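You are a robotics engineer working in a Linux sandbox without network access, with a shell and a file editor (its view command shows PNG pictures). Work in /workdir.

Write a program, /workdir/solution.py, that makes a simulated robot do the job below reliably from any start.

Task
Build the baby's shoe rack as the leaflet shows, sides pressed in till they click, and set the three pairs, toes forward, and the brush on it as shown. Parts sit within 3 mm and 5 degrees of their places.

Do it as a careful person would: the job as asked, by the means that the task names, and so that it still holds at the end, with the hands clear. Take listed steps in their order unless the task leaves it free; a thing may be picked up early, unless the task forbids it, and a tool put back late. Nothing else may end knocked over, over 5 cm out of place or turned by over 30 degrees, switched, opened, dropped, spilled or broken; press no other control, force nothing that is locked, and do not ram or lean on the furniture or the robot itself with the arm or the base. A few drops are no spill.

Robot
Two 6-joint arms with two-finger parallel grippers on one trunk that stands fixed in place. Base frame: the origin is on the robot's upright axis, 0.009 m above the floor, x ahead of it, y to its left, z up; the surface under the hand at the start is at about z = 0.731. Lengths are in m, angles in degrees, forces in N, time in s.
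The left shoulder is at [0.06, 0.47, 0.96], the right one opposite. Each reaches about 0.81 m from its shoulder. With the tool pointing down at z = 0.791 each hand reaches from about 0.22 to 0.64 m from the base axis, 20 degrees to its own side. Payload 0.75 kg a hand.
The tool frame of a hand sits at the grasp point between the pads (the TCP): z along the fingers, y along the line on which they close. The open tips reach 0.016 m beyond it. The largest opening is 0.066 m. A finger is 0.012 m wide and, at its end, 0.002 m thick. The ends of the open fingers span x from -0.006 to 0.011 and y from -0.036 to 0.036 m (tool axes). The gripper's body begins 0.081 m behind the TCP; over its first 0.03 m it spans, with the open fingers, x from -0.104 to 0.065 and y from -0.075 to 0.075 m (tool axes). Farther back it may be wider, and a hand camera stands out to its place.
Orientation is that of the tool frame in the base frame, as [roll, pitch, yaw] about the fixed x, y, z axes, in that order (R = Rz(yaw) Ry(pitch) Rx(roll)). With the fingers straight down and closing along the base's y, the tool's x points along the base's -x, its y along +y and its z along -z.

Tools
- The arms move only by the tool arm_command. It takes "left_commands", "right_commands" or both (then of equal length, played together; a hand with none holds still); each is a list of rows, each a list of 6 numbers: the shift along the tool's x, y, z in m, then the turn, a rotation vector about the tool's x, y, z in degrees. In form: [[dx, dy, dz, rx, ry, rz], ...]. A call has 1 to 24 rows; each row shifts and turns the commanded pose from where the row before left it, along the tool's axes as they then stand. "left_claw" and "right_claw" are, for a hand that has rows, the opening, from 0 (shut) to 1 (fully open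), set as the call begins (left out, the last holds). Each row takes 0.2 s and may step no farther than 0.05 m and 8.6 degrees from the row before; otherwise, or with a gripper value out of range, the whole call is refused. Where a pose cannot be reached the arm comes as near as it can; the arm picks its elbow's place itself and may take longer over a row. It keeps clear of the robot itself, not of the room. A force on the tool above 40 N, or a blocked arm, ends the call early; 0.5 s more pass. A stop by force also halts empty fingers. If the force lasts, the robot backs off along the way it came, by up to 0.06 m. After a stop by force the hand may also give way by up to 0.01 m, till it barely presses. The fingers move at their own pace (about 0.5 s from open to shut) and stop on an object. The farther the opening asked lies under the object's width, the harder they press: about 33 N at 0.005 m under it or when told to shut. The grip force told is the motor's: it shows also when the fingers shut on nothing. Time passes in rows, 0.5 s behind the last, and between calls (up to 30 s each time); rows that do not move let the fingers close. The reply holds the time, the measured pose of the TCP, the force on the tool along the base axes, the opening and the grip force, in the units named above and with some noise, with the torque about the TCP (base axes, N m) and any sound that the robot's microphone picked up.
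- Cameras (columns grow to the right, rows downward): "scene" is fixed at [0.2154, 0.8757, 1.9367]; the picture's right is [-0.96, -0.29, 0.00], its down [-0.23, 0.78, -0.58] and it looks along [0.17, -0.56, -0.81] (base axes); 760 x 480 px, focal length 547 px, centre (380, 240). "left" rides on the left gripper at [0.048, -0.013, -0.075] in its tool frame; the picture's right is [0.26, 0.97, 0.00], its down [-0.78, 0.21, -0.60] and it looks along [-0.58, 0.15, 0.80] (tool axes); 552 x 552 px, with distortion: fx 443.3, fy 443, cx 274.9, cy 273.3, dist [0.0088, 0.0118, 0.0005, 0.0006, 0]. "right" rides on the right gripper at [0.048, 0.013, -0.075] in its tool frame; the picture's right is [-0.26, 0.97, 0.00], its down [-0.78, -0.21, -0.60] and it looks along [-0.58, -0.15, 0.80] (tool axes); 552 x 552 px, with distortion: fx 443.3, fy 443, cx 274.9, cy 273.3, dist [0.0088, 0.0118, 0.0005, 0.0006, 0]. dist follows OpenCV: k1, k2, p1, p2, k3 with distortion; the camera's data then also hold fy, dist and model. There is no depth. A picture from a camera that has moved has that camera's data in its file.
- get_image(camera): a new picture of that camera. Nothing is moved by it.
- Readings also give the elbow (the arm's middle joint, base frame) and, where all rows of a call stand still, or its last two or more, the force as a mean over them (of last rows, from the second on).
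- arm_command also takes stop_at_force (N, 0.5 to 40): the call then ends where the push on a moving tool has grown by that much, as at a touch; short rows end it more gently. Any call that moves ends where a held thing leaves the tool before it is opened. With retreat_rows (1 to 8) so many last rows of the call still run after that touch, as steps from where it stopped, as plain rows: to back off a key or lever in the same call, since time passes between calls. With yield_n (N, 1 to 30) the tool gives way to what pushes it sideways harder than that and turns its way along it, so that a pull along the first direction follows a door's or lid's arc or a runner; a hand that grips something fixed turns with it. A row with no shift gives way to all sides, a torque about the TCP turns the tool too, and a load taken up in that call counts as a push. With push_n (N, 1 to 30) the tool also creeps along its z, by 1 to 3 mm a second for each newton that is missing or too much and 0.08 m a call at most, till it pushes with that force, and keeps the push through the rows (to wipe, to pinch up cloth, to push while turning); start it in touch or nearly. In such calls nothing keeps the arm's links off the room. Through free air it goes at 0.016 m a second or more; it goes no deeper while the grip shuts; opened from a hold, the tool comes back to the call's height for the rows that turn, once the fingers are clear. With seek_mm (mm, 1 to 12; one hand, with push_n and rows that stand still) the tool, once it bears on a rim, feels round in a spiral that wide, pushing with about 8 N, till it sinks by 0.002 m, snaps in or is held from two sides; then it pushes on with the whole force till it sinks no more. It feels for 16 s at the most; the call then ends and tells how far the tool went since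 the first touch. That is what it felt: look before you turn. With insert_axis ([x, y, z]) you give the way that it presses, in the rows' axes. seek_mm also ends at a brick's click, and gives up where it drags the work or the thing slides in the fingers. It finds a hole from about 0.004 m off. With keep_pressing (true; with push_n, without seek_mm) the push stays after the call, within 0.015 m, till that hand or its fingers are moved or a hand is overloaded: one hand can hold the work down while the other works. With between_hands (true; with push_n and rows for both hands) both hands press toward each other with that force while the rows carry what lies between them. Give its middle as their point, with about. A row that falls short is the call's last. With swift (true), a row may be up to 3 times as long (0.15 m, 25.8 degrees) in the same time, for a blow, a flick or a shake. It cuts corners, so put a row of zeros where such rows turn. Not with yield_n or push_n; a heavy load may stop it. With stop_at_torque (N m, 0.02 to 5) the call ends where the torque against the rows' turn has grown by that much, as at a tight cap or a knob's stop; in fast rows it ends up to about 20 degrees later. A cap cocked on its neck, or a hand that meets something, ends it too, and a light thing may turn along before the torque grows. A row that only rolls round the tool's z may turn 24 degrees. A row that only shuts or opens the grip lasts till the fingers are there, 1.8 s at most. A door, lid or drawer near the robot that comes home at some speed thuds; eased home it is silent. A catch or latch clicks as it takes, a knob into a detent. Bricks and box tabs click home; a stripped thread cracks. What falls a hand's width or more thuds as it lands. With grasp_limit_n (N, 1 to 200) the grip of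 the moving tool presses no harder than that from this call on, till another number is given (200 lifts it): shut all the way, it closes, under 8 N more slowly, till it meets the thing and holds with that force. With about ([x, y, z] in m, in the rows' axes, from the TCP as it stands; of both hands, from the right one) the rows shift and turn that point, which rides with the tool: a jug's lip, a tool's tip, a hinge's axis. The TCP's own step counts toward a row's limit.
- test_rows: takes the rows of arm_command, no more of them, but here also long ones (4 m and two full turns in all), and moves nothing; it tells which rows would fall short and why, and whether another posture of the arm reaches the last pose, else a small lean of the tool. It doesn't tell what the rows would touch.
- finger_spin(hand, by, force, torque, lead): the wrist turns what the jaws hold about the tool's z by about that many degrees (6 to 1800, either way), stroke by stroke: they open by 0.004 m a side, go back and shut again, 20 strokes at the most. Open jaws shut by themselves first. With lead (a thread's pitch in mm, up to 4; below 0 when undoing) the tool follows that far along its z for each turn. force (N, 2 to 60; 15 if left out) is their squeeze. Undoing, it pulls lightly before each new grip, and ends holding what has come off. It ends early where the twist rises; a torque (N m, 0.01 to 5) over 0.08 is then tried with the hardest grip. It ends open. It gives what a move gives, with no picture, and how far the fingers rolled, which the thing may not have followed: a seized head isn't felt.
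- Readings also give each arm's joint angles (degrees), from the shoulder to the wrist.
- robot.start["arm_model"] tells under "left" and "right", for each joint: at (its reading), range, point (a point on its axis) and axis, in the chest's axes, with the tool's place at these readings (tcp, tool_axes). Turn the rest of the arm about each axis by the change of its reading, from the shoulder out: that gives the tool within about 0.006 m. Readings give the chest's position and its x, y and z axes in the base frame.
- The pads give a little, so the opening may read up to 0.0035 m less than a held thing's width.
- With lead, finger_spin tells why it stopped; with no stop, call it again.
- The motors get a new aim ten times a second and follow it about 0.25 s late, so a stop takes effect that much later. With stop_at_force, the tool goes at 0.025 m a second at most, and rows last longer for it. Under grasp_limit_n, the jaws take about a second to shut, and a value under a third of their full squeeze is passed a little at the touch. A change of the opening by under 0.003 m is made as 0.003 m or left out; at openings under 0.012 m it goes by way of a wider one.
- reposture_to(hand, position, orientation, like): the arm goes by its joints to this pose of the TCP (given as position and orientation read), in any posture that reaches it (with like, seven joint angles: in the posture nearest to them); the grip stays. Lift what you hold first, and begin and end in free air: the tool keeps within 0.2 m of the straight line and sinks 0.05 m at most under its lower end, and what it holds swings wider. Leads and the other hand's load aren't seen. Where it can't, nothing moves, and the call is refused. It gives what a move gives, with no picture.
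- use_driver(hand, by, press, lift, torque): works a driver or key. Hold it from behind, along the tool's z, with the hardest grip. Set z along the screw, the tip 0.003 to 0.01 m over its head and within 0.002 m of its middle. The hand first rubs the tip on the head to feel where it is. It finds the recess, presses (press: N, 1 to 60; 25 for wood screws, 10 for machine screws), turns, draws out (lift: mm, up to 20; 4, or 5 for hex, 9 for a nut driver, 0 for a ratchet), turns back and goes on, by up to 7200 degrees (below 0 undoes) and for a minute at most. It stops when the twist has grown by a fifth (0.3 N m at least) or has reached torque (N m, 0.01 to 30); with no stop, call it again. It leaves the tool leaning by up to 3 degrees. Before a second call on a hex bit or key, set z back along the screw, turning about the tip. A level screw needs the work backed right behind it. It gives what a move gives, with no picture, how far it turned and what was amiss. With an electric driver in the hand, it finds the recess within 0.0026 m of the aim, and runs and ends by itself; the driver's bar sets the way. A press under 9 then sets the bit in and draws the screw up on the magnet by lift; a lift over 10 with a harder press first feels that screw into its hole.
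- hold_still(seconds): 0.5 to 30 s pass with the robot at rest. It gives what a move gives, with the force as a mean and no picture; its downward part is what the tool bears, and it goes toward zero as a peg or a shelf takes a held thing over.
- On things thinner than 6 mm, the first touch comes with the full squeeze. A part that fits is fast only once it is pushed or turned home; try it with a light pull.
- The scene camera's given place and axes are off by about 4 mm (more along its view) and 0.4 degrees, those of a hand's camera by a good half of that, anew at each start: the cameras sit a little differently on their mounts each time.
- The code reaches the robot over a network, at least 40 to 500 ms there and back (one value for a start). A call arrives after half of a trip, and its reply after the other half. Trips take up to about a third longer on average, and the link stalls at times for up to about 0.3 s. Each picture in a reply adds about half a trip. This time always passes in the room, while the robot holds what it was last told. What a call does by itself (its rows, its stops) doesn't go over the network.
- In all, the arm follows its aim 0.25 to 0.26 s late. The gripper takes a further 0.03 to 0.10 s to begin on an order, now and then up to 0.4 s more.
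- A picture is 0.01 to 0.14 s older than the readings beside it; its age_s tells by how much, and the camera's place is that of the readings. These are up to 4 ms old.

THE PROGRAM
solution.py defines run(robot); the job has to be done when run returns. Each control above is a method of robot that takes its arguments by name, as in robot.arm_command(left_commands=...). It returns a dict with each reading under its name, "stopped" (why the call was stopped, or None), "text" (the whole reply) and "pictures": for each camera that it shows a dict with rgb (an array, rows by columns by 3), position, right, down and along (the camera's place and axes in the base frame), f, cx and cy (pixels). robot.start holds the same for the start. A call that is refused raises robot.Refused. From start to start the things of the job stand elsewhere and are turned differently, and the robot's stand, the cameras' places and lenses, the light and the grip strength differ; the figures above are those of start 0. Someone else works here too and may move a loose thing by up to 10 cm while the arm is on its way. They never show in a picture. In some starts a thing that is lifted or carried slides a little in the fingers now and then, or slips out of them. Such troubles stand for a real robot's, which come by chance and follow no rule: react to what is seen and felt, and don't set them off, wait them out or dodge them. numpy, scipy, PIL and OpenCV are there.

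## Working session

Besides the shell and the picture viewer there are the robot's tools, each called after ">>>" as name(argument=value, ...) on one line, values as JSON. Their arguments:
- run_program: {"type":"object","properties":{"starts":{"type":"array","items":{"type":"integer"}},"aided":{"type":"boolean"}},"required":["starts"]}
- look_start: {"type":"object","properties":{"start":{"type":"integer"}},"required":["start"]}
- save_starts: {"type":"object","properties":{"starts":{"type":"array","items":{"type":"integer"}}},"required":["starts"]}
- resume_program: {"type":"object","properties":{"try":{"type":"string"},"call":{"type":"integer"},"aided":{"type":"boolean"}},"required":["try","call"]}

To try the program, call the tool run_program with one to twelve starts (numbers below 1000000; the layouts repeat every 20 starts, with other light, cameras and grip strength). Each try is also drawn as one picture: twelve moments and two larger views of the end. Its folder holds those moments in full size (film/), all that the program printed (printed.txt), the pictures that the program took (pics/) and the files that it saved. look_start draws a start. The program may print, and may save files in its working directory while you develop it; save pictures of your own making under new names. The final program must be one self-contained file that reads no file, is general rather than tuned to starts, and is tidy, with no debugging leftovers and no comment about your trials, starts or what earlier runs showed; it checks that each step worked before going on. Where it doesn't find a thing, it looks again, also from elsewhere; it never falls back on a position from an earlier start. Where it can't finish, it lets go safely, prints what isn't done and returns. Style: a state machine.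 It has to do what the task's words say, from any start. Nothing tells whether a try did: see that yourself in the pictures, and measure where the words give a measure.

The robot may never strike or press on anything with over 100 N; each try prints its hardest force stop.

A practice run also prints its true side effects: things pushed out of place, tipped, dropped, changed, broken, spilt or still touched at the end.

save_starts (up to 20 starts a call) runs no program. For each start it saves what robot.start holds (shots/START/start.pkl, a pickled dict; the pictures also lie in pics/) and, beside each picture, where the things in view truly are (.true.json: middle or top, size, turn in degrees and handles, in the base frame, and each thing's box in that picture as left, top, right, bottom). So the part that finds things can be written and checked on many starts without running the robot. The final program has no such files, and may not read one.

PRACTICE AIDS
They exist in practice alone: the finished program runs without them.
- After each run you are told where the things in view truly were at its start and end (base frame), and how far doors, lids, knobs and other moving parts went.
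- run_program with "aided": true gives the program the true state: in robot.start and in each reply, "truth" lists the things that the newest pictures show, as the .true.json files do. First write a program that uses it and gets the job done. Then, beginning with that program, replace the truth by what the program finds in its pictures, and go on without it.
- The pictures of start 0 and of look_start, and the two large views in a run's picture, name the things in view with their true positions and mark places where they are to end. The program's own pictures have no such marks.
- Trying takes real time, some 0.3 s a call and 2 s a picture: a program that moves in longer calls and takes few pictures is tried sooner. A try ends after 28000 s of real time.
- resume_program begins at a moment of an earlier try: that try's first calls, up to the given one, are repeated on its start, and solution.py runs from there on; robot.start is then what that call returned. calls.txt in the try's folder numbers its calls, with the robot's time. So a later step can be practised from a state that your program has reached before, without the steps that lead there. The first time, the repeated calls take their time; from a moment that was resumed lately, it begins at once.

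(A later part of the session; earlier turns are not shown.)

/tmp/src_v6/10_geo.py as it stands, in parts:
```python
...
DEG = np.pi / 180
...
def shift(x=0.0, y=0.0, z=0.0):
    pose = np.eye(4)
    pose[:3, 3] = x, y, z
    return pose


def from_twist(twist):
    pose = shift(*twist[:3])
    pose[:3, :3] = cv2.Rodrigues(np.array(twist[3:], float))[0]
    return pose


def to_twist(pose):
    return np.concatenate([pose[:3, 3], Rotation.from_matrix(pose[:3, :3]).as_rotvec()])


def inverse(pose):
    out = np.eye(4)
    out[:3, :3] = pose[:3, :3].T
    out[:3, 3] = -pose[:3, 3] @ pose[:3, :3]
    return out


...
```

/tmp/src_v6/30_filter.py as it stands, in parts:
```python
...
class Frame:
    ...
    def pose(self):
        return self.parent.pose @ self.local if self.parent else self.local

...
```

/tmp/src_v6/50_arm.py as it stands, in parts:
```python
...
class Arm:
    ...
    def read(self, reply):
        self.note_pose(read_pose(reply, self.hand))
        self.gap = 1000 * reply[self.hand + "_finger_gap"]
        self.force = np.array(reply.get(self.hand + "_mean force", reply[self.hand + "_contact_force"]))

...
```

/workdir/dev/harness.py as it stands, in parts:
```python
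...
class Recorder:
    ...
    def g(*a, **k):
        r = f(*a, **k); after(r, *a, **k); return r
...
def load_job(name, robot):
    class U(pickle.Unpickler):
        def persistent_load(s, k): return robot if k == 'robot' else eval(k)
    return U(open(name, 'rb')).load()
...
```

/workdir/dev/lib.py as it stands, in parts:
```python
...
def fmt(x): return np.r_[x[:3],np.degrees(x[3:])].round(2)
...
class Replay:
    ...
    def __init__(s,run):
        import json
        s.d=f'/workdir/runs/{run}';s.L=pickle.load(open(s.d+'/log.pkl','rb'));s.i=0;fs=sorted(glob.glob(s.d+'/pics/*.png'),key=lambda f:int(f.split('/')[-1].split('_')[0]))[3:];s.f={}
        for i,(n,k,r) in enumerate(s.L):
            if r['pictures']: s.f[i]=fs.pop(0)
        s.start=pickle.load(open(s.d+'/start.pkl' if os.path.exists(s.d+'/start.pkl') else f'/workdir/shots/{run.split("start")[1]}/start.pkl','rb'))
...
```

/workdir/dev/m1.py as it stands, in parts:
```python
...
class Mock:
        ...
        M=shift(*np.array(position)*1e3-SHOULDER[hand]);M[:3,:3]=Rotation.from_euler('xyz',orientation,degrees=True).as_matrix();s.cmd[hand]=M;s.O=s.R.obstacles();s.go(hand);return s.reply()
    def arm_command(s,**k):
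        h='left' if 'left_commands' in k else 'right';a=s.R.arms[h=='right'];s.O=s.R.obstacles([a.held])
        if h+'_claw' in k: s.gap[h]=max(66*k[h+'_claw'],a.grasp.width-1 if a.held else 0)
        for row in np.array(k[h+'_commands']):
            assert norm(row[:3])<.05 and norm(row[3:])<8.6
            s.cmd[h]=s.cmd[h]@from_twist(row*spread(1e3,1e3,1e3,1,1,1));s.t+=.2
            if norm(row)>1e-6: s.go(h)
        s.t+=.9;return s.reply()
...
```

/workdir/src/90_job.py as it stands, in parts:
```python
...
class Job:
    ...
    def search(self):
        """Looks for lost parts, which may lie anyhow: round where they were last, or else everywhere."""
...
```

View /workdir/runs/032_start147/film.png

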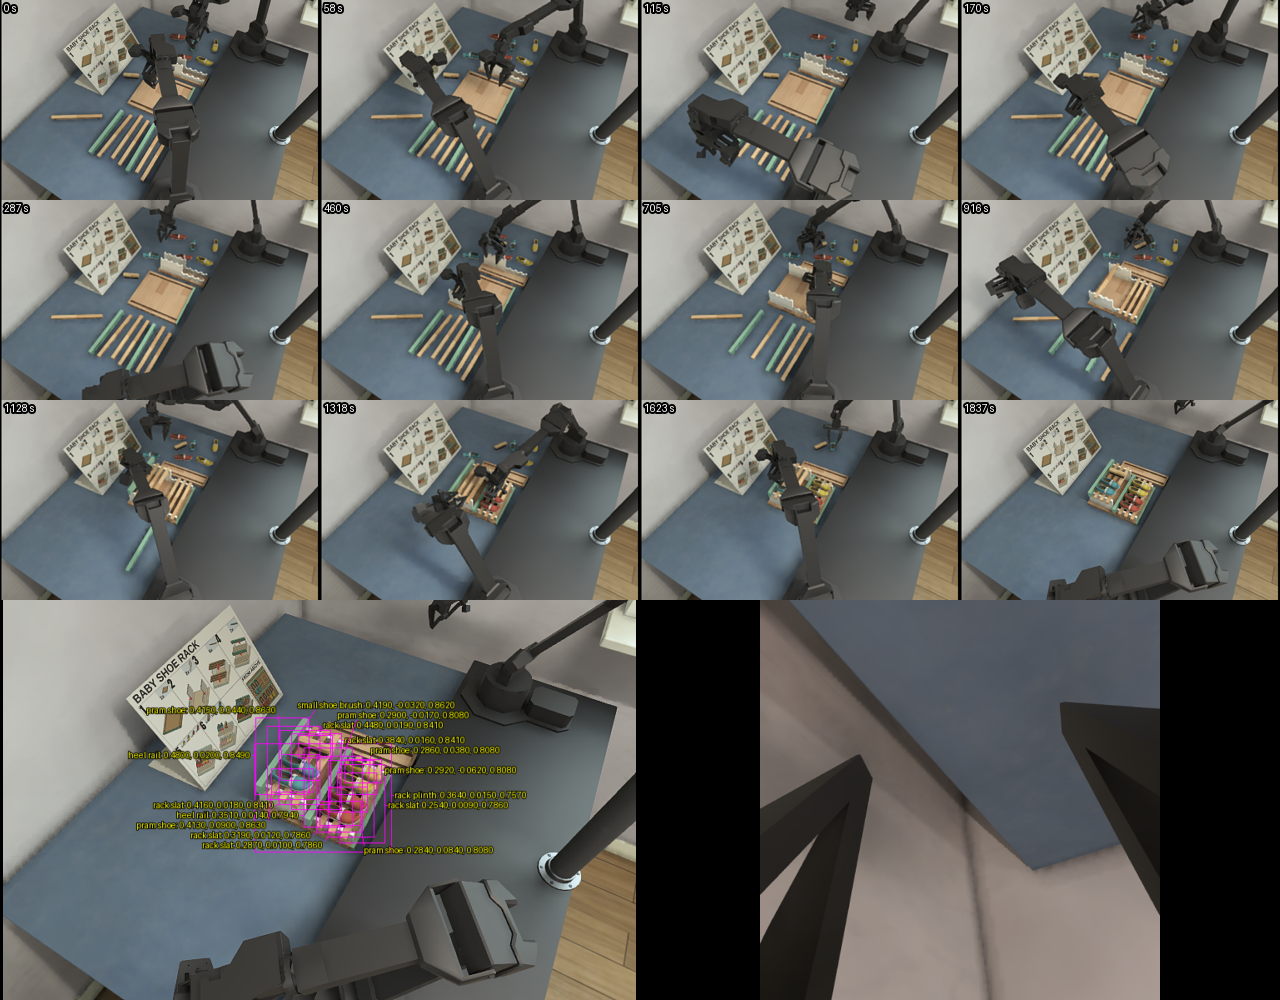

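```bash
cd /workdir/dev; cat n.sh; ./n.sh 032_start143 140 215 150
```

```text
#!/bin/bash
# n.sh RUN [a b [width]] : compact notes, or all notes between two calls
f=$(ls -d /workdir/runs/$1)/notes.txt
if [ -z "$2" ]; then grep "==\|TROUBLE\|PLACED\|LEFT\|missing\|FOUND" $f | sed -E 's/ t=[0-9]+ cpu=[0-9]+//; s/== carry //; s/\. / /g; s/\.\]/]/g; s/\[ /[/g; s/(PLACED|LEFT) [a-z]+ \[(\S+ \S+ \S+) .*/\1 \2/' | awk '/PLACED|LEFT/{sub(/^\[[0-9]+\]/,"");printf " ->%s",$0;next}{printf "\n%s",$0}END{print ""}'
else awk -v a=$2 -v b=$3 '{n=substr($1,2)+0; if(n>=a&&n<=b)print}' $f | grep -v "^\S*  rack" | cut -c1-${4:-170}; fi
[140]  view r pl0:0.97/39/1.0 sl5:1.00/34/0.5 ra12:1.00/46/0.3 sl8:1.00/34/0.4 sl9:0.96/34/0.2 sl10:1.00/55/0.4 si3:0.96/116/3.2 sl6:1.00/19/1.1 sl7!:
[140] PLACED side [-0.19 0.35 0.33 0.24 0.33 0.14] 0.43
[140] == carry t=282 cpu=18 side 4 right lean-0 roll0 at[ 0. 34. 72.] cost 0.01 from [ 388. -235. 5.] SLOT [105. -0. 5.]
[142]  view r pl0:0.99/37/0.3 sh16:0.93/59/0.9 si4:0.97/79/1.5 ho1:0.99/54/0.9 sl6:0.99/20/0.9 sh17:0.92/36/1.7 sh15:0.76/38/1.0
[145]  view r pl0!:1.00/6/0.4 ho1:1.00/12/0.6 si4:0.89/32/0.7 sh17:0.95/41/0.9 sh15:0.86/51/1.0 br19:0.99/37/1.1
[147]  home 1 1.15 q2 97
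[148]  view r si4:0.92/45/0.4 ho1:1.00/11/0.7 sh17:0.81/21/1.4 sh15:0.87/46/1.1 br19:0.98/36/0.9
[149] take hover miss [0.81 0.55 0.78] at grasp [ 0.24 -0.19 1.28 0.05 0.1 -0.4 ] [-0.06 -0.09 0.68]
[150] closed 9.50 of 10.00
[151]  view r ho1:1.00/11/0.9 si4:0.86/40/0.2
[151] in hand [-0.39 0.44 1.12 0.13 0.18 -0.41] 1.39 gap 9.50
[153]  view r pl0:1.00/7/1.0 ho1:1.00/15/0.6 sh17:0.93/43/1.3 si4:0.93/40/1.5
[153] in hand [-0.36 1.92 1.73 0.64 0.1 -0.31] 1.58 gap 9.50
[155]  view r ho1:1.00/21/0.8 sh16:1.00/13/1.1 si4:0.96/33/0.2
[155] in hand [-0.36 2.08 1.59 0.68 0.11 -0.29] 1.60 gap 9.50
[157]  view r ho1:1.00/12/0.5 sh16:0.94/18/1.6 si4:0.93/35/0.4
[159]  view l pl0:1.00/45/1.6 ho1:0.99/53/0.8 sh16:0.89/19/2.0 sh17:0.73/81/1.2 sh15:0.83/70/3.9 si4:0.96/76/2.1 sh14:0.74/86/1.2 sh18:0.82/38/1.4 sh1
[161]  view l pl0:1.00/32/1.0 si4:0.97/72/0.8 ho1:1.00/56/0.4 sh17:0.85/86/0.7 sh15:0.96/23/2.8 sh16:0.83/18/1.0 sh14:0.97/29/0.6 sh18:0.87/79/0.7
[161] inspected [-0.2 1.28 1.79 0.17 0.12 -0.21] 0.38
[164]  home 2 0.91 q2 74
[165]  view r ho1:1.00/10/0.5 sh16:0.94/17/1.3 si4:0.96/36/1.0
[166]  view l pl0:1.00/37/2.1 ho1:0.99/56/1.7 si4:0.97/74/1.4 sh17:0.85/86/1.1 sh16:0.78/18/0.9 sh14:0.97/29/0.7 sh18:0.91/79/0.9
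[166] in hand [-0.2 1.52 1.72 0.27 0.02 -0.21] 0.72 gap 9.50
[166] over 1.26
[170] lowered 3.43 [-1.41 3.71 3.16 0.48 0.59 -0.15] [ 0.12 -0.57 9.01]
[173]  view l pl0:0.90/24/0.7 si4:0.97/101/1.1 ho1:1.00/37/0.2 sh17:0.88/86/1.1 sh16:0.81/26/1.2 sh14:0.86/56/0.7 sh18:0.90/78/1.7 sh13!:0.79/19/2.1
[176]  home 2 0.47 q2 76
[177]  view r ho1:1.00/11/0.8 sh16:0.88/16/1.5 si4:0.92/36/1.2
[178]  view l pl0:1.00/18/0.1 ho1:1.00/44/0.3 si4:0.97/98/1.4 sh17:0.88/86/0.7 sh14:0.88/56/0.6 sh16:0.88/26/1.2 sh18:0.87/78/1.6 sh13!:0.79/19/2.2
[178] in hand [-0.83 -1.54 3.09 -2.04 0.47 -0.26] 0.70 gap 9.50
[178] over 0.45
[182] lowered 3.74 [-1.58 4.06 3.36 0.67 0.54 -0.03] [0.92 0.09 7.74]
[185]  view l pl0:1.00/27/0.5 si4:0.97/85/1.0 ho1:0.98/62/0.2 sh17:0.87/84/1.1 sh14:0.85/85/0.9 sh16:0.95/21/1.0 sh18:0.91/79/0.8 sh13:0.76/78/1.0
[188]  home 2 0.23 q2 78
[189]  view r ho1:0.98/13/0.6 sh16:0.88/16/1.6 si4:0.92/42/0.6
[190]  view l pl0:1.00/27/0.4 ho1:0.99/67/0.3 si4:0.97/85/0.7 sh17:0.83/84/0.6 sh14:0.85/85/0.8 sh13:0.74/78/0.8 sh16:0.90/21/1.0 sh18:0.87/79/0.9
[190] in hand [-1.29 -4.6 4.65 -4.45 0.84 -0.21] 0.74 gap 9.50
[190] over 0.23
[194] lowered 3.73 [-1.55 0.81 3.53 0.34 0.49 -0.12] [-1.75 -1.85 8.28]
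[197]  view l pl0:0.94/44/0.7 si4:0.98/82/1.0 ho1:1.00/29/0.6 sh14:0.81/78/1.3 sh13:0.71/82/1.8 sh16:0.96/47/1.8
[201]  home 3 0.77 q2 79
[202]  view r ho1:1.00/13/0.7 sh16:0.80/15/1.8 si4:0.95/45/1.0
[203]  view l pl0:1.00/34/0.6 ho1:1.00/40/0.5 si4:0.97/92/0.6 sh14:0.79/78/1.1 sh13:0.72/79/2.1 sh16:0.96/47/1.4 sh18!:0.43/14/0.6
[203] in hand [-0.97 -8.01 6.55 -7.22 0.66 -0.01] 0.73 gap 9.50
[203] over 0.79
[207] lowered 3.88 [-2.97 0.98 3.55 0.58 0.37 0.17] [-1.59 -0.84 12.36]
[210]  view l pl0:0.97/42/0.6 si4:0.98/84/1.1 si3:0.96/31/1.2 ho1:1.00/32/0.4 sh14:0.78/78/1.1 sh13:0.72/75/2.2 sh15:0.85/46/1.4 sh18:0.79/14/0.9
[210] TROUBLE insert the side doesn't go into its place
[212] == carry t=392 cpu=21 side 4 right lean-10 roll-1 at[ 1. 34. 70.] cost 0.00 from [ 373. -105. 91.] SLOT [105. 0. 5.]
[213]  view r pl0:1.00/9/0.6 ho1:1.00/28/1.2 si4:0.92/55/1.0
[213] in hand [ -1.32 -11.29 7.94 -9.92 0.91 -0.26] 0.80 gap 9.50
[215]  view r pl0:1.00/9/1.6 ho1:1.00/24/0.7 si4:0.93/55/0.2
[215] in hand [ -1.25 -11.27 7.84 -9.92 0.9 -0.26] 0.77 gap 9.50
```

```bash
cd /workdir/dev; sed -n 1,200p ../src/20_shapes.py | grep -n "GROOVE\|SIDE\|PLINTH\|NOTCH\|HOLDER" ; python3 - <<'E'
import glob,re
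for d in sorted(glob.glob('/workdir/runs/03[012]*')):
    cur=None;out=[]
    for l in open(d+'/notes.txt'):
        if '== carry' in l or '== hand' in l: cur=('side' in l and 'SLOT' in l) and (re.search(r'(left|right)',l).group(1)[0]+('-' if '[-105' in l else '+'))
        if cur and 'lowered' in l:
            m=re.search(r'lowered (\S+) \[ ?(.*?)\]',l);v=[float(x) for x in m.group(2).split()]
            out.append('%s h%.1f x%.1f y%.1f w%.1f'%(cur,float(m.group(1)),v[0],v[1],v[5]))
    print(d[-7:],' | '.join(out))
E
```

```text
6:GROOVE_X, GROOVE_FLOOR, PLINTH_TOP = 105.0, 5.4, 16.0
7:NOTCH_Y = (-110.0, -78.0, -46.0, -14.0, 20.0, 52.0, 84.0, 116.0)
9:TIER = GROOVE_FLOOR + np.array(STEP_HEIGHT)
10:HOLDER_X, HOLDER_FLOOR = 24.0, 5.0
128:    ends = sorted([-130, 0, 0, 130] + [y + half for y in NOTCH_Y for half in (-8.5, 8.5)])
145:PLINTH = BoxShape("plinth", *grooved_board(125, GROOVE_X, GROOVE_FLOOR, MINT))
146:HOLDER = BoxShape("holder", *grooved_board(40, HOLDER_X, HOLDER_FLOOR, WOOD))
147:FULL_HOLDER = BoxShape("full holder", *grooved_board(40, HOLDER_X, HOLDER_FLOOR, WOOD),
148:                       *side_boxes(-HOLDER_X, HOLDER_FLOOR), *side_boxes(HOLDER_X, HOLDER_FLOOR))
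149:SIDE = BoxShape("side", *side_boxes())
150:SIDE.solids = np.array([[-5, -130, 0, 5, 0, STEP_HEIGHT[0]], [-5, 0, 0, 5, 130, STEP_HEIGHT[1]]])
155:BARS, GUIDED, REVERSIBLE = (SLAT, RAIL), (SIDE, SLAT, RAIL), (SLAT, RAIL, BRUSH)
193:    level = min((0, PLINTH_TOP, *TIER), key=lambda level: abs(centre[2] - offset[2] - level))
tart100 l- h4.7 x0.2 y0.5 w-0.1 | r+ h5.9 x0.3 y0.6 w0.1
tart104 
tart111 
tart113 l- h6.1 x0.8 y-1.2 w-0.3 | l- h1.2 x0.2 y0.2 w0.1 | r+ h3.8 x-0.3 y0.7 w-0.2 | r+ h3.6 x0.3 y-0.3 w0.2
tart114 l+ h4.3 x0.0 y1.6 w0.0 | r- h5.2 x-0.2 y0.8 w0.0
tart117 l- h9.8 x0.5 y1.5 w-0.0 | l- h3.5 x-1.1 y2.2 w0.1 | r+ h4.8 x0.3 y0.4 w0.1
tart104 l- h6.0 x1.8 y-1.4 w-0.2 | l- h11.0 x-0.4 y0.9 w-0.1 | l- h1.1 x0.7 y2.1 w-0.1 | r+ h0.9 x-0.6 y1.1 w-0.0
tart111 l- h0.4 x0.7 y1.5 w0.1 | r+ h0.7 x-1.6 y2.0 w-0.2 | r+ h3.3 x-0.6 y4.5 w-0.4 | r+ h3.9 x-1.6 y2.0 w-0.1 | r+ h0.9 x-1.8 y2.3 w-0.3
tart120 l- h2.9 x0.6 y3.0 w0.0 | l- h0.4 x0.5 y2.1 w-0.4 | r+ h1.0 x-0.3 y0.5 w0.1
tart122 l- h0.9 x1.1 y0.3 w0.1 | r+ h0.8 x-0.6 y1.0 w0.1
tart141 l- h3.6 x0.6 y1.9 w-0.0 | l- h3.2 x1.3 y4.2 w0.0 | l- h3.9 x2.8 y1.5 w-0.1 | l- h4.2 x3.6 y0.3 w-0.1 | l- h0.7 x1.1 y1.0 w0.0 | r+ h0.9 x-0.9 y1.9 w0.1
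tart143 l- h1.0 x0.2 y0.7 w0.1 | r+ h3.4 x-1.4 y3.7 w-0.1 | r+ h3.7 x-1.6 y4.1 w-0.0 | r+ h3.7 x-1.6 y0.8 w-0.1 | r+ h3.9 x-3.0 y1.0 w0.2 | r+ h3.5 x-1.4 y3.1 w0.1 | r+ h3.6 x-1.1 y4.2 w0.1 | r+ h3.8 x-2.1 y1.2 w0.4 | r+ h3.3 x-2.1 y4.9 w0.1 | r+ h1.0 x-0.7 y0.3 w-0.1
tart145 l- h1.0 x0.7 y1.4 w-0.0 | r+ h1.1 x-1.0 y2.5 w-0.2 | r+ h6.1 x-1.7 y0.3 w-0.0 | r+ h1.2 x-2.3 y3.0 w-0.4
tart146 l- h0.8 x0.8 y0.9 w0.1 | r+ h0.8 x-0.2 y1.3 w-0.1
tart147 l- h0.7 x0.9 y1.8 w0.0 | r+ h1.0 x-1.0 y-0.2 w0.1
tart148 l- h0.8 x0.9 y0.9 w0.0 | r+ h1.0 x-0.0 y0.1 w-0.1
tart149 l- h0.9 x0.7 y1.5 w0.1 | r+ h1.3 x-2.4 y0.2 w-0.1
```

```bash
cd /workdir/dev; sed -n 108,156p ../src/20_shapes.py; python3 v.py 032_start143 1 166 173 178 185; ls /workdir/runs/032_start143/pics | head -3; ls /workdir/runs/032_start143/film
```

```text
            pieces.append((welt[seen], np.gradient(welt, axis=0)[seen], self.normal[seen, side] - UP, self.paint))
        for arch, sign in zip(self.strap, (-1, 1)):
            along = unit(np.gradient(arch, axis=0))
            seen = (np.cross([0, self.curve, 0], along) * unit(eye - arch)).sum(1) > 0.45
            seen[[0, 7, -1]] = False
            pieces.append((arch[seen], along[seen], arch[seen] * 0 + [0, sign, 0], WHITE))
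        point, along, out = (np.vstack([piece[i] for piece in pieces]) for i in range(3))
        paint = np.concatenate([np.full(len(piece[0]), piece[3]) for piece in pieces])
        return Record(point=point, probe=point, along=unit(along), out=out, paint=paint,
                      crease=np.zeros(len(point), bool))


def bar_shape(name, height, paint):
    rounded = (1.5, 1.0, 1.0)
    return BoxShape(name, (-125, 125, -8, 8, 8, height, paint, rounded),
                    *[(x0, x1, -8, 8, 0, 8, paint, rounded)
                      for x0, x1 in ((-125, -110.5), (-99.5, 99.5), (110.5, 125))])


def side_boxes(x=0.0, z=0.0):
    ends = sorted([-130, 0, 0, 130] + [y + half for y in NOTCH_Y for half in (-8.5, 8.5)])
    low, high = z + np.array(STEP_HEIGHT) - 8
    teeth = [(y0, y1, (low, high)[y1 > 0], z + STEP_HEIGHT[y1 > 0], WHITE, (2.5, 0.3, 0.3))
             for y0, y1 in zip(ends[::2], ends[1::2])]
    plates = [(-130, 130, z, low, WHITE, SHARP), (0, 130, low, high, WHITE, SHARP)]
    return [(x - 5, x + 5, *box) for box in plates + teeth]


def grooved_board(half_width, groove, floor, front):
    lands = ((-half_width, -groove - 5.5), (5.5 - groove, groove - 5.5), (groove + 5.5, half_width))
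    return [(-half_width, half_width, -130.7, 140, 0, floor, WOOD, SHARP),
            (-half_width, half_width, -140, -130.7, 0, 16, front, SHARP),
            (-half_width, half_width, 130.7, 140, floor, 16, WOOD, SHARP),
            *[(x0, x1, -130.7, 130.7, floor, 16, WOOD, SHARP) for x0, x1 in lands]]


SHARP = (0.0, 0.0, 0.0)
PLINTH = BoxShape("plinth", *grooved_board(125, GROOVE_X, GROOVE_FLOOR, MINT))
HOLDER = BoxShape("holder", *grooved_board(40, HOLDER_X, HOLDER_FLOOR, WOOD))
FULL_HOLDER = BoxShape("full holder", *grooved_board(40, HOLDER_X, HOLDER_FLOOR, WOOD),
                       *side_boxes(-HOLDER_X, HOLDER_FLOOR), *side_boxes(HOLDER_X, HOLDER_FLOOR))
SIDE = BoxShape("side", *side_boxes())
SIDE.solids = np.array([[-5, -130, 0, 5, 0, STEP_HEIGHT[0]], [-5, 0, 0, 5, 130, STEP_HEIGHT[1]]])
SLAT, RAIL = bar_shape("slat", 16, WOOD), bar_shape("rail", 32, MINT)
BRUSH = BoxShape("brush", (-11, 11, -45, 45, 14, 26, WOOD, (2, 2, 8)), (-10, 10, -40, 40, 0, 14, DARK, SHARP),
                 error=ROUGH)
LEAFLET = BoxShape("leaflet", (-210, 210, 0, 2, 0, 305, WHITE, SHARP))
BARS, GUIDED, REVERSIBLE = (SLAT, RAIL), (SIDE, SLAT, RAIL), (SLAT, RAIL, BRUSH)
SHOES = {(paint, curve): ShoeShape(paint, curve) for paint in (YELLOW, RED, TEAL) for curve in (1, -1)}
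000_left.json
000_left.png
000_right.json
00_0s.png
01_51s.png
02_133s.png
03_235s.png
04_365s.png
05_560s.png
06_876s.png
07_1082s.png
08_1333s.png
09_1638s.png
10_2122s.png
11_2390s.png
```

View /tmp/a.png

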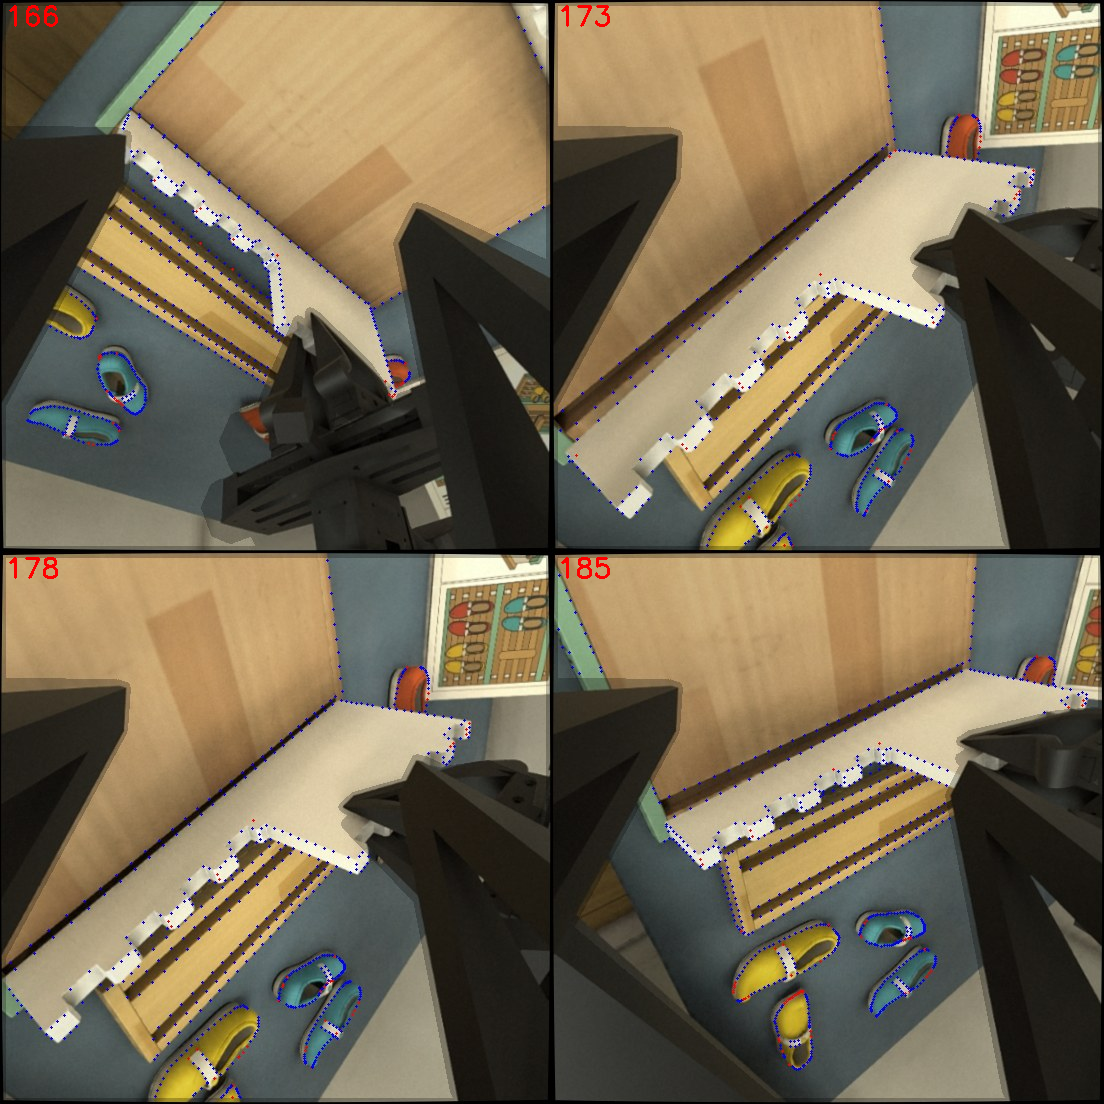

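```bash
cd /workdir/dev; cat lib.py; cat > lo1.py <<'E'
from lib import *
import glob,re,sys
kind=sys.argv[2] if len(sys.argv)>2 else 'side'
for d in sorted(glob.glob('/workdir/runs/'+sys.argv[1])):
    L=pickle.load(open(d+'/log.pkl','rb'));cur=None
    for l in open(d+'/notes.txt'):
        if '== carry' in l or '== hand' in l:
            cur=(kind in l and 'SLOT' in l) and re.search(r'(left|right)',l).group(1)
            if cur:
                n0=int(l[1:l.index(']')]);job=load_job(d+'/job%04d.pkl'%n0,None);g=[float(x) for x in re.search(r'SLOT \[(.*?)\]',l).group(1).split()]
        if cur and 'lowered' in l:
            n=int(l[1:l.index(']')])
            m=re.search(r'lowered (\S+) \[ ?(.*?)\]',l);v=np.array([float(x) for x in m.group(2).split()]);v[3:]*=DEG
            R=job.room;arm=[a for a in R.arms if a.hand==cur][0];G=R.plinth.pose@shift(*g)
            def T(k): arm.read(L[k-1][2]);return arm.tool.pose
            loc=inverse(T(n))@G@from_twist(v);k=n
            while L[k-1][0]=='arm_command':k-=1
            s=''
            for j in range(k,n+1):
                w=fmt(to_twist(inverse(G)@T(j)@loc));f=G[:3,:3].T@arm.force
                s+=' | %.1f: %.1f %.1f r%.1f F%.0f,%.0f,%.0f'%(w[2],w[0],w[1],w[3],*f)
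            print(d[-3:],cur[0],'%+d'%np.sign(g[0]),s)
E
python3 lo1.py '032*' | cut -c1-200
```

```text
import glob,pickle,time,sys
for f in sorted(glob.glob('/workdir/src/*.py'))+['/workdir/dev/harness.py']: exec(compile(open(f).read(),f,'exec'))
np.set_printoptions(suppress=True,linewidth=170,precision=3)
def fmt(x): return np.r_[x[:3],np.degrees(x[3:])].round(2)
def campose(p):
    M=shift(*np.array(p['position'])*1000);M[:3,:3]=Rotation.from_matrix(np.array([p['right'],p['down'],p['along']]).T).as_matrix();return M
def toolpose(r,h):
    M=shift(*np.array(r[h+'_position'])*1000);M[:3,:3]=Rotation.from_euler('xyz',r[h+'_orientation'],degrees=True).as_matrix();return M
def drawfit(im,f,sc=1):
    for p,h in zip(f.edges.pixel,f.hit): cv2.circle(im,(int((p[0]+.5)*sc),int((p[1]+.5)*sc)),1,(255,0,0) if h else (0,0,255),-1)
def tile(ims,cols,out='/tmp/a.png',sc=1):
    H=max(i.shape[0] for i in ims);W=max(i.shape[1] for i in ims)
    ims=[np.pad(i,((0,H-i.shape[0]),(0,W-i.shape[1]),(0,0))) for i in ims]
    while len(ims)%cols: ims.append(np.zeros_like(ims[0]))
    cv2.imwrite(out,cv2.resize(np.vstack([np.hstack(ims[i:i+cols]) for i in range(0,len(ims),cols)]),None,fx=sc,fy=sc,interpolation=cv2.INTER_AREA))
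class Replay:
    class Refused(Exception): pass
    def __init__(s,run):
        import json
        s.d=f'/workdir/runs/{run}';s.L=pickle.load(open(s.d+'/log.pkl','rb'));s.i=0;fs=sorted(glob.glob(s.d+'/pics/*.png'),key=lambda f:int(f.split('/')[-1].split('_')[0]))[3:];s.f={}
        for i,(n,k,r) in enumerate(s.L):
            if r['pictures']: s.f[i]=fs.pop(0)
        s.start=pickle.load(open(s.d+'/start.pkl' if os.path.exists(s.d+'/start.pkl') else f'/workdir/shots/{run.split("start")[1]}/start.pkl','rb'))
    def __getattr__(s,name):
        def call(**k):
            n,kk,r=s.L[s.i];assert n==name,(s.i,n,name)
            r={**r,'pictures':{c:{**p,'rgb':cv2.imread(s.f[s.i])[:,:,::-1]} for c,p in r['pictures'].items()}}
            s.i+=1;return r
        return call
import json
def truth(n):
    T={}
    for c in ['scene','left','right']:
        for t in json.load(open(f'/workdir/shots/{n%20}/pics/000_{c}.true.json'))['things']: T[(t['name'],tuple(t['centre']))]=t
    return list(T.values())
def mosaic(R,views,z=0,cell=2.5,parts=True):
    P=np.stack(np.broadcast_arrays(np.arange(1050,100,-cell)[:,None],np.arange(800,-750,-cell)[None],float(z)),-1);tot=0;W=1e-12
    for v in views:
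        p=apply(inverse(v.pose),P);px=v.pixels(p);w=(sample(v.clear,px,cv2.INTER_NEAREST)*(p[...,2]>50)*(300*v.pose[2,3]/np.square(p).sum(2))**6)[...,None];tot=tot+w*sample(v.rgb,px);W=W+w
    im=np.uint8(tot/W)[:,:,::-1].copy();f=lambda q:np.int32(np.c_[(800-q[:,1])/cell,(1050-q[:,0])/cell])
    for p in R.parts:
        if p.known and parts: cv2.polylines(im,[cv2.convexHull(f(apply(p.pose,corners(p.shape.bounds))))],True,(255,0,255))
    for x in range(200,1001,100):
        for y in range(-700,801,100): cv2.circle(im,tuple(f(apply(R.base.pose,[[x,y,0]]))[0].tolist()),1,(0,255,255) if y else (0,0,255),-1)
    return imTraceback (most recent call last):
  File "/workdir/dev/lo1.py", line 20, in <module>
    w=fmt(to_twist(inverse(G)@T(j)@loc));f=G[:3,:3].T@arm.force
                              ~^^^
  File "/workdir/dev/lo1.py", line 15, in T
    def T(k): arm.read(L[k-1][2]);return arm.tool.pose
              ~~~~~~~~^^^^^^^^^^^
  File "/workdir/src/50_arm.py", line 101, in read
    self.note_pose(read_pose(reply, self.hand))
                   ~~~~~~~~~^^^^^^^^^^^^^^^^^^
  File "/workdir/src/50_arm.py", line 63, in read_pose
    pose = shift(*1000 * np.array(reply[hand + "_position"]))
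                                  ~~~~~^^^^^^^^^^^^^^^^^^^^
KeyError: 'left_position'
```

```bash
cd /workdir/dev; sed -i 's/for j in range(k,n+1):/for j in [k-2]+list(range(k+1,n+1)):/' lo1.py; python3 lo1.py '032*' | cut -c1-200
```

```text
141 l -1  | 13.2: 0.0 0.6 r0.4 F0,0,-0 | 9.7: -1.1 -1.3 r-0.1 F-1,1,1 | 6.2: -0.3 0.6 r-0.0 F-1,2,2 | 3.8: 0.1 1.5 r0.1 F-1,1,3 | 3.5: 0.6 1.9 r0.2 F-2,-1,12
141 l -1  | 14.0: 0.4 -0.1 r-0.0 F0,0,-0 | 10.5: 0.3 -0.3 r-0.0 F0,0,-0 | 9.6: 1.0 0.7 r0.2 F-1,1,4 | 4.5: 0.9 3.2 r0.4 F0,3,2 | 2.9: 1.3 4.2 r0.6 F-1,1,8
141 l -1  | 12.3: -0.2 -0.0 r0.2 F0,0,-0 | 9.4: 0.5 -0.1 r0.1 F0,0,1 | 5.6: 1.1 0.9 r0.1 F0,1,1 | 3.7: 1.3 1.0 r0.1 F-0,-0,5 | 3.8: 2.8 1.5 r0.2 F-2,-4,14
141 l -1  | 14.3: 0.2 -1.1 r-1.0 F0,0,-0 | 10.0: 1.3 -0.0 r-0.1 F0,0,-0 | 7.2: 1.6 -0.2 r-0.0 F1,1,1 | 4.2: 2.0 0.1 r-0.0 F-0,0,4 | 4.0: 3.6 0.3 r0.2 F-1,-1,12
141 l -1  | 14.2: 0.6 -0.9 r-0.1 F-0,1,-0 | 10.7: 0.8 -0.4 r0.0 F-0,0,-0 | 5.9: 0.4 -0.3 r0.0 F1,1,0 | 1.9: 0.2 -0.6 r0.0 F0,0,-0 | 1.2: 0.8 -0.6 r0.0 F-0,-0,3 | 0.5: 1.1 1.0 r0.3 F-1,-0,6
141 r +1  | 14.2: 0.3 0.4 r0.2 F-0,0,-0 | 11.9: -0.4 0.9 r0.3 F-0,0,-0 | 7.4: -0.4 1.0 r0.2 F0,-0,-0 | 4.0: -0.4 0.7 r0.1 F-0,-1,0 | 1.1: -0.5 1.3 r0.2 F0,-1,2 | 0.7: -0.9 1.9 r0.3 F0,-2,3
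143 l -1  | 13.8: 0.6 -0.5 r0.2 F-0,1,-0 | 10.0: 0.8 -0.2 r0.2 F0,-0,-0 | 4.6: -0.0 0.2 r-0.0 F-0,-1,-0 | 2.1: 0.2 0.9 r0.1 F0,-0,-0 | 0.9: 0.2 0.7 r0.1 F-1,-1,2
143 r +1  | 13.6: -1.1 0.3 r0.2 F-1,0,-0 | 10.0: -0.7 -0.1 r0.2 F0,1,1 | 7.9: -0.7 1.4 r0.4 F-0,2,2 | 3.9: -0.8 3.3 r0.5 F-0,2,2 | 3.2: -1.4 3.7 r0.5 F1,0,9
143 r +1  | 13.5: 0.2 0.8 r-0.0 F-0,0,-0 | 10.5: -0.5 0.3 r0.1 F-0,1,1 | 7.9: -1.3 1.5 r0.4 F-0,2,2 | 4.4: -1.4 3.4 r0.6 F-0,3,2 | 3.4: -1.6 4.1 r0.7 F-0,1,8
143 r +1  | 13.1: 0.1 0.3 r0.0 F-0,1,-0 | 10.1: -0.5 0.3 r0.1 F0,0,2 | 6.3: -1.4 0.8 r0.2 F-1,1,1 | 3.7: -1.3 0.6 r0.2 F-0,1,3 | 3.5: -1.6 0.8 r0.3 F2,-1,8
143 r +1  | 12.8: 0.0 -0.1 r0.1 F-0,1,0 | 10.1: -0.6 0.4 r0.3 F-0,1,2 | 6.4: -1.3 0.4 r0.3 F-0,1,1 | 3.6: -1.5 0.6 r0.3 F0,-0,3 | 3.5: -3.0 1.0 r0.6 F1,-1,12
143 r +1  | 14.2: 0.3 -0.5 r0.2 F-0,1,-0 | 10.6: 0.2 -0.7 r0.3 F0,0,0 | 8.3: 0.2 0.2 r0.2 F0,1,2 | 4.6: -0.4 2.1 r0.3 F-1,2,1 | 3.3: -0.3 2.5 r0.3 F1,-0,5 | 3.2: -1.4 3.1 r0.5 F2,-2,11
143 r +1  | 12.3: 0.1 0.3 r0.2 F-0,0,-0 | 10.7: -0.2 0.6 r0.2 F1,1,1 | 7.1: -1.0 2.2 r0.4 F-0,2,2 | 3.5: -1.0 3.9 r0.6 F-1,3,2 | 3.2: -1.1 4.2 r0.7 F1,0,7
143 r +1  | 14.8: 0.6 0.6 r0.1 F-1,0,-0 | 11.2: -0.3 -0.2 r0.1 F-0,0,-0 | 7.5: -0.8 0.5 r0.3 F-0,1,1 | 3.8: -1.1 0.8 r0.3 F1,0,2 | 3.5: -2.1 1.2 r0.6 F2,-2,11
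143 r +1  | 11.9: 0.5 0.6 r-0.2 F0,0,-0 | 9.1: -1.2 1.5 r-0.0 F2,-0,1 | 5.6: -1.4 3.1 r0.3 F0,2,2 | 3.1: -1.5 4.7 r0.5 F0,2,5 | 3.0: -2.1 4.9 r0.5 F2,-0,10
143 r +1  | 13.2: -0.5 1.1 r0.0 F-0,0,-0 | 9.5: -0.1 -0.1 r0.1 F0,0,-0 | 5.6: 0.5 -0.2 r0.1 F-1,0,0 | 1.1: 0.1 -0.1 r0.0 F1,0,-0 | 0.9: -0.7 0.3 r0.1 F-0,1,3
145 l -1  | 14.1: -0.2 0.2 r-0.1 F-0,-0,-0 | 9.8: -1.0 0.1 r0.0 F0,-0,0 | 5.4: -0.7 -0.0 r0.0 F0,1,-0 | 1.3: -0.4 0.0 r0.0 F0,0,-0 | 1.1: -0.0 0.4 r0.1 F-0,-0,5 | 0.8: 0.7 1.4 r0.3 F-1,1,7
145 r +1  | 15.5: 0.0 0.2 r0.2 F0,-0,0 | 10.1: 0.5 -0.1 r-0.0 F2,-2,-0 | 7.0: 0.4 0.6 r0.1 F1,-2,-0 | 5.0: -0.2 0.6 r0.2 F-0,0,-0 | 1.5: -0.0 1.0 r0.2 F-0,0,1 | 1.3: -0.4 1.4 r0.3 F1,-1,4 | 0.8: -1.0 
145 r +1  | 14.0: -0.8 0.8 r0.0 F-0,0,-0 | 11.3: 1.5 1.6 r0.2 F0,-0,1 | 9.0: -0.5 2.6 r0.4 F-0,-0,2 | 7.1: -1.2 1.3 r0.4 F1,-3,5 | 5.8: -1.7 0.3 r0.4 F2,-3,10
145 r +1  | 12.2: 0.1 0.7 r0.1 F0,-1,-0 | 7.7: -0.4 1.0 r0.3 F-1,1,0 | 5.1: -0.4 1.2 r0.3 F-1,0,0 | 1.7: -0.7 1.4 r0.3 F-0,0,1 | 1.5: -1.3 1.8 r0.4 F0,-1,4 | 0.8: -2.0 2.9 r0.7 F0,0,6 | 0.8: -2.3 3.0 
146 l -1  | 14.2: 0.3 -0.3 r-0.0 F1,0,-1 | 10.1: 0.6 -0.3 r-0.0 F0,0,0 | 6.3: 0.3 0.5 r-0.0 F0,0,-0 | 2.3: 0.1 0.6 r-0.0 F0,1,-0 | 0.7: 0.8 0.9 r0.1 F1,1,4
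146 r +1  | 14.6: -0.1 -0.3 r-0.1 F0,1,-0 | 10.0: 1.1 -0.6 r-0.1 F1,-0,1 | 6.8: 0.1 1.1 r0.2 F0,0,0 | 3.5: 0.1 0.9 r0.2 F-0,1,-0 | 0.7: -0.2 1.3 r0.3 F-0,1,2
147 l -1  | 13.5: 0.4 0.1 r-0.0 F-0,-0,-1 | 9.6: -0.1 0.1 r0.1 F-0,0,-0 | 5.4: -0.3 0.0 r0.1 F0,-0,-0 | 2.1: 0.3 0.5 r0.1 F0,-0,-0 | 1.0: 0.2 0.3 r0.2 F0,1,2 | 0.4: 0.9 1.8 r0.4 F0,0,5
147 r +1  | 12.8: -0.7 -0.1 r-0.1 F-0,1,0 | 9.3: -0.1 -0.5 r0.1 F-0,0,0 | 5.0: -0.1 -0.5 r0.1 F-0,0,-0 | 1.4: -0.3 -0.5 r0.1 F-1,1,-0 | 1.1: -0.3 -0.5 r0.1 F0,-0,2 | 0.9: -1.0 -0.2 r0.2 F1,0,5
148 l -1  | 13.4: -0.6 -0.5 r-0.3 F-0,-0,-1 | 9.9: 0.4 0.2 r-0.1 F0,1,-0 | 6.2: 0.5 0.4 r-0.1 F-0,0,0 | 2.2: 0.4 0.5 r-0.1 F-0,0,-0 | 1.1: 0.4 0.5 r-0.1 F-1,0,3 | 0.8: 0.9 0.9 r-0.0 F-2,0,5
148 r +1  | 14.0: 0.5 0.4 r0.0 F-1,1,-0 | 9.4: 0.4 0.4 r0.0 F-0,0,0 | 6.6: 0.3 0.7 r-0.0 F-0,0,-0 | 2.4: -0.1 0.5 r-0.0 F-0,0,0 | 0.9: -0.0 0.1 r0.1 F0,0,3
149 l -1  | 14.8: 0.5 0.9 r-0.0 F0,0,-0 | 11.7: 0.3 1.0 r-0.0 F0,0,-0 | 7.3: 0.2 0.8 r-0.0 F-0,1,-0 | 4.0: 0.1 0.4 r-0.0 F0,0,-0 | 1.1: 0.2 0.7 r0.1 F0,0,3 | 0.8: 0.7 1.5 r0.2 F0,-0,4
149 r +1  | 13.4: 0.9 0.5 r0.0 F1,-0,-0 | 10.5: -1.0 1.2 r0.2 F-0,1,0 | 9.8: -1.4 1.0 r0.2 F1,-0,4 | 2.6: -1.7 -1.2 r0.3 F-1,1,1 | 1.2: -1.3 -0.5 r0.3 F2,-0,4 | 1.1: -2.4 0.2 r0.4 F2,-0,6
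```

```bash
cd /workdir/dev; (python3 lo1.py '032*' slat; python3 lo1.py '032*' rail) > /tmp/lo.txt; wc -l /tmp/lo.txt; python3 - <<'E'
import re
prev=False
for l in open('/tmp/lo.txt'):
    st=l.split('|');h=float(st[-1].split(':')[0])
    if h>2.2 or prev: print(re.sub(r' r\S+','',l.strip())[:210])
    prev=h>2.2
E
```

```text
70 /tmp/lo.txt
141 l +0  | 18.5: 0.1 -0.8 F-0,0,-0 | 15.3: 0.8 -2.0 F0,0,0 | 10.5: 0.1 -2.0 F1,-0,1 | 7.5: 0.3 -2.0 F0,-0,2 | 7.5: 0.6 -2.0 F-3,-1,8
141 l +0  | 19.4: 0.8 0.5 F1,0,1 | 14.3: -0.1 -0.0 F-1,0,0 | 10.9: -0.1 0.1 F0,0,1 | 7.4: 0.2 0.1 F1,0,0 | 3.9: 0.2 -0.0 F1,0,0 | 0.2: 0.5 -0.1 F0,0,1
143 l +0  | 20.6: -2.1 -2.6 F-0,-0,1 | 14.8: -1.8 -2.9 F-1,-1,-0 | 11.8: -2.1 -2.9 F1,1,0 | 11.6: -1.4 -1.7 F1,0,0 | 7.8: -1.1 -1.3 F1,0,0 | 6.3: -0.9 -1.0 F-1,-1,4 | 6.2: -0.8 -1.0 F-2,-2,8
143 l +0  | 18.5: -1.3 -1.2 F0,0,-0 | 12.9: -0.5 -1.7 F3,4,-1 | 10.7: -0.5 -0.8 F2,1,1 | 6.7: -0.6 -1.0 F2,1,1 | 3.7: -0.1 -0.3 F0,-0,1 | 0.7: -0.2 -0.4 F0,-1,1
145 l +0  | 18.5: 0.2 0.1 F0,0,0 | 12.8: -0.3 -1.1 F-2,-1,0 | 8.9: 0.3 -1.5 F0,0,1 | 7.2: 0.6 -0.9 F0,1,4 | 4.0: 0.4 -0.3 F0,0,4 | 4.0: 0.4 -0.3 F-3,-0,10
145 l +0  | 18.9: 0.1 -0.5 F0,1,0 | 14.8: -1.0 -1.3 F-1,-0,1 | 10.6: -0.1 -0.9 F0,-0,1 | 7.0: 0.2 -0.5 F0,1,2 | 2.5: 0.3 -0.1 F-0,1,1 | 1.3: 0.2 -0.0 F0,1,3 | 0.2: 0.6 -0.1 F-1,-0,5
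145 l +0  | 18.3: -0.4 -0.7 F0,1,0 | 16.0: -0.2 -0.2 F0,0,1 | 12.5: 0.1 -0.4 F0,0,0 | 8.3: 0.1 -0.3 F0,0,0 | 5.8: 0.2 -0.1 F-1,1,2 | 3.3: 0.3 0.1 F-2,-0,5 | 3.2: 0.5 0.3 F-4,-2,9
145 l +0  | 19.4: 0.4 -0.1 F0,1,1 | 15.7: -0.1 -0.3 F-3,-2,-0 | 10.8: -0.5 -0.3 F1,0,0 | 8.3: -0.3 -0.3 F-1,-0,0 | 6.0: -0.1 0.2 F-1,1,2 | 1.9: -0.5 0.4 F-0,1,3 | -0.1: -0.4 0.2 F-0,0,3
145 l +0  | 18.5: -1.0 -0.3 F-0,-1,0 | 14.4: -0.3 0.0 F-1,-0,0 | 11.5: 0.1 0.3 F0,-0,1 | 7.2: -0.8 -0.4 F-0,0,2 | 7.1: -0.7 -0.4 F-3,-2,6 | 6.9: -0.6 -0.2 F-6,-3,12
145 l +0  | 19.4: 0.2 -0.4 F-1,-1,0 | 15.3: 0.3 -0.3 F0,1,1 | 12.7: 0.1 -0.6 F0,1,0 | 8.2: -0.2 -1.1 F0,0,0 | 4.4: 0.0 -0.7 F0,1,1 | 0.2: -0.2 -0.3 F0,1,2
146 l +0  | 19.2: 0.4 0.5 F0,0,0 | 15.7: 0.4 0.6 F0,0,0 | 13.3: 0.7 0.8 F-1,-0,2 | 10.2: 0.4 0.8 F-1,-1,4 | 10.1: 0.4 0.8 F-3,-2,10
146 l +0  | 19.1: -0.2 -0.2 F-0,-0,0 | 15.1: 0.3 -0.0 F-3,-2,-0 | 12.1: 0.5 0.8 F0,-0,0 | 8.2: 0.8 1.1 F1,-0,0 | 3.1: 0.3 0.7 F0,0,0 | 0.0: 0.4 1.0 F0,-0,1
146 l +0  | 20.3: -0.7 -2.0 F-0,-1,-0 | 17.4: -0.5 -1.9 F0,0,1 | 10.8: -0.3 -1.6 F0,-0,1 | 8.3: -0.5 -2.0 F-0,-0,0 | 5.7: -0.6 -1.5 F-0,-0,1 | 3.8: -0.4 -1.1 F-2,-2,5 | 3.0: -0.5 -1.3 F-5,-3,10
146 l +0  | 19.9: -0.4 -1.6 F-1,-0,-0 | 16.2: -0.7 -0.9 F-4,-3,-0 | 12.0: -0.5 -1.4 F-0,-0,0 | 9.3: -0.2 -1.3 F-1,0,1 | 4.8: -0.5 -0.9 F-0,0,0 | 1.3: -0.3 -0.8 F0,0,1 | -0.3: -0.4 -0.8 F-2,-1,2
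147 l +0  | 20.6: 0.5 2.6 F-0,-0,0 | 14.9: -0.2 2.3 F1,2,-1 | 7.3: -0.0 1.2 F3,2,2 | 7.2: 0.1 1.5 F1,1,7
147 l +0  | 20.5: -1.3 0.6 F0,0,0 | 17.3: -0.7 1.2 F-0,0,0 | 11.3: -1.0 0.4 F2,1,0 | 8.5: -0.7 0.8 F0,0,0 | 3.6: -0.8 -0.3 F1,0,2 | 1.7: -0.5 0.2 F0,-1,1 | 0.7: -0.5 0.2 F-0,-1,3
148 l +0  | 20.2: -2.4 -1.7 F-1,-0,0 | 18.0: -2.0 -1.4 F-1,-1,0 | 14.4: -1.4 -0.9 F0,0,0 | 11.0: -0.8 -0.5 F0,-0,0 | 7.4: -1.2 -0.8 F-1,0,1 | 7.2: -1.2 -0.5 F-4,-2,8
148 l +0  | 19.0: 0.1 -0.1 F-1,-1,-0 | 17.1: 0.2 0.2 F0,0,1 | 12.8: -0.2 -0.3 F0,-0,1 | 7.3: -0.7 -0.4 F1,1,1 | 5.3: 0.5 -0.3 F1,0,1 | 0.9: -0.1 -0.5 F-0,-0,1
141 l +0  | 21.5: -0.6 -2.3 F1,0,0 | 16.2: 0.1 -4.3 F-1,-1,-0 | 14.9: 0.4 -2.3 F0,0,0 | 11.7: 0.5 -1.6 F1,1,0 | 5.9: 0.2 -1.5 F1,1,1 | 5.8: 0.4 -1.2 F-2,-1,3 | 3.3: -0.1 -0.9 F-3,-2,6
141 l +0  | 18.0: -0.8 -1.4 F1,1,-0 | 16.9: -0.7 -1.4 F0,0,0 | 11.4: -1.0 -1.7 F1,1,0 | 6.8: -0.9 -1.9 F1,1,0 | 5.5: 0.1 -1.1 F-0,0,1 | 2.7: -0.4 -1.3 F-0,1,5 | 2.4: -0.2 -0.9 F-1,1,11
141 l +0  | 18.1: -0.1 0.2 F1,1,0 | 13.7: 0.6 -0.3 F0,0,0 | 11.2: 0.4 -0.1 F-0,0,-0 | 7.0: 0.7 -0.6 F1,1,0 | 2.1: 0.9 0.3 F1,1,1 | 0.8: 0.6 0.7 F-1,1,2
146 l +0  | 18.3: -2.4 -0.6 F1,0,-0 | 16.1: -1.9 -0.1 F0,0,0 | 12.4: -2.0 0.1 F-0,0,-0 | 9.0: -2.1 -0.3 F1,0,0 | 6.5: -1.7 -0.5 F-2,-2,3 | 5.7: -1.2 -0.8 F-3,-3,5 | 5.6: -1.1 -0.7 F-5,-4,7
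146 l +0  | 19.9: -0.6 -0.2 F0,-0,-0 | 16.9: -0.7 -0.7 F0,-0,-0 | 14.2: -0.5 0.2 F-0,1,0 | 9.9: -0.6 -0.1 F1,0,0 | 6.3: -0.5 -0.3 F1,1,0 | 2.6: -0.3 -0.3 F1,0,1 | 0.8: -0.2 -0.4 F-1,0,4
149 l +0  | 12.1: -0.9 0.3 F0,1,-0 | 13.1: -0.2 2.1 F0,0,0 | 7.1: -0.5 1.1 F-0,-1,0 | 4.2: -0.0 1.8 F-1,-1,1 | 3.8: 0.3 1.8 F-2,-4,4 | 3.9: 0.4 1.8 F-2,-4,6 | 3.5: 0.8 1.9 F-3,-4,11
149 l +0  | 18.0: 0.7 0.2 F1,2,-0 | 12.8: 0.6 -0.9 F1,2,-0 | 11.3: -0.6 -0.1 F0,1,0 | 10.9: -0.1 0.6 F1,1,-0 | 6.6: -0.1 0.6 F-1,-0,1 | 4.6: -0.1 1.2 F1,0,0 | 0.7: -0.1 1.7 F1,2,1
149 l +0  | 19.0: -0.2 -1.8 F-0,-0,-0 | 15.2: -0.3 -1.6 F0,1,0 | 12.2: -0.3 -1.8 F1,-0,1 | 7.0: -0.2 -1.6 F1,0,0 | 4.7: 0.0 -1.7 F0,-1,2 | 4.6: 0.0 -1.6 F-1,-4,6 | 4.4: 0.0 -1.5 F-3,-7,15
149 l +0  | 19.7: 1.0 -4.7 F0,0,0 | 15.2: 1.2 -4.3 F0,0,-0 | 11.8: 0.1 -3.9 F0,-0,0 | 8.1: 0.3 -3.1 F1,0,0 | 5.0: 0.2 -3.2 F-0,-0,1 | 4.7: 0.2 -3.0 F-2,-3,9
149 l +0  | 18.8: 1.4 -4.7 F0,0,-0 | 14.9: 1.1 -4.8 F0,0,-0 | 10.4: 1.3 -4.3 F0,0,0 | 7.3: 0.7 -4.0 F0,0,0 | 3.7: 0.3 -2.7 F0,0,1 | 0.9: 0.1 -2.2 F1,1,2 | 0.7: 0.2 -2.1 F-1,-2,5
```

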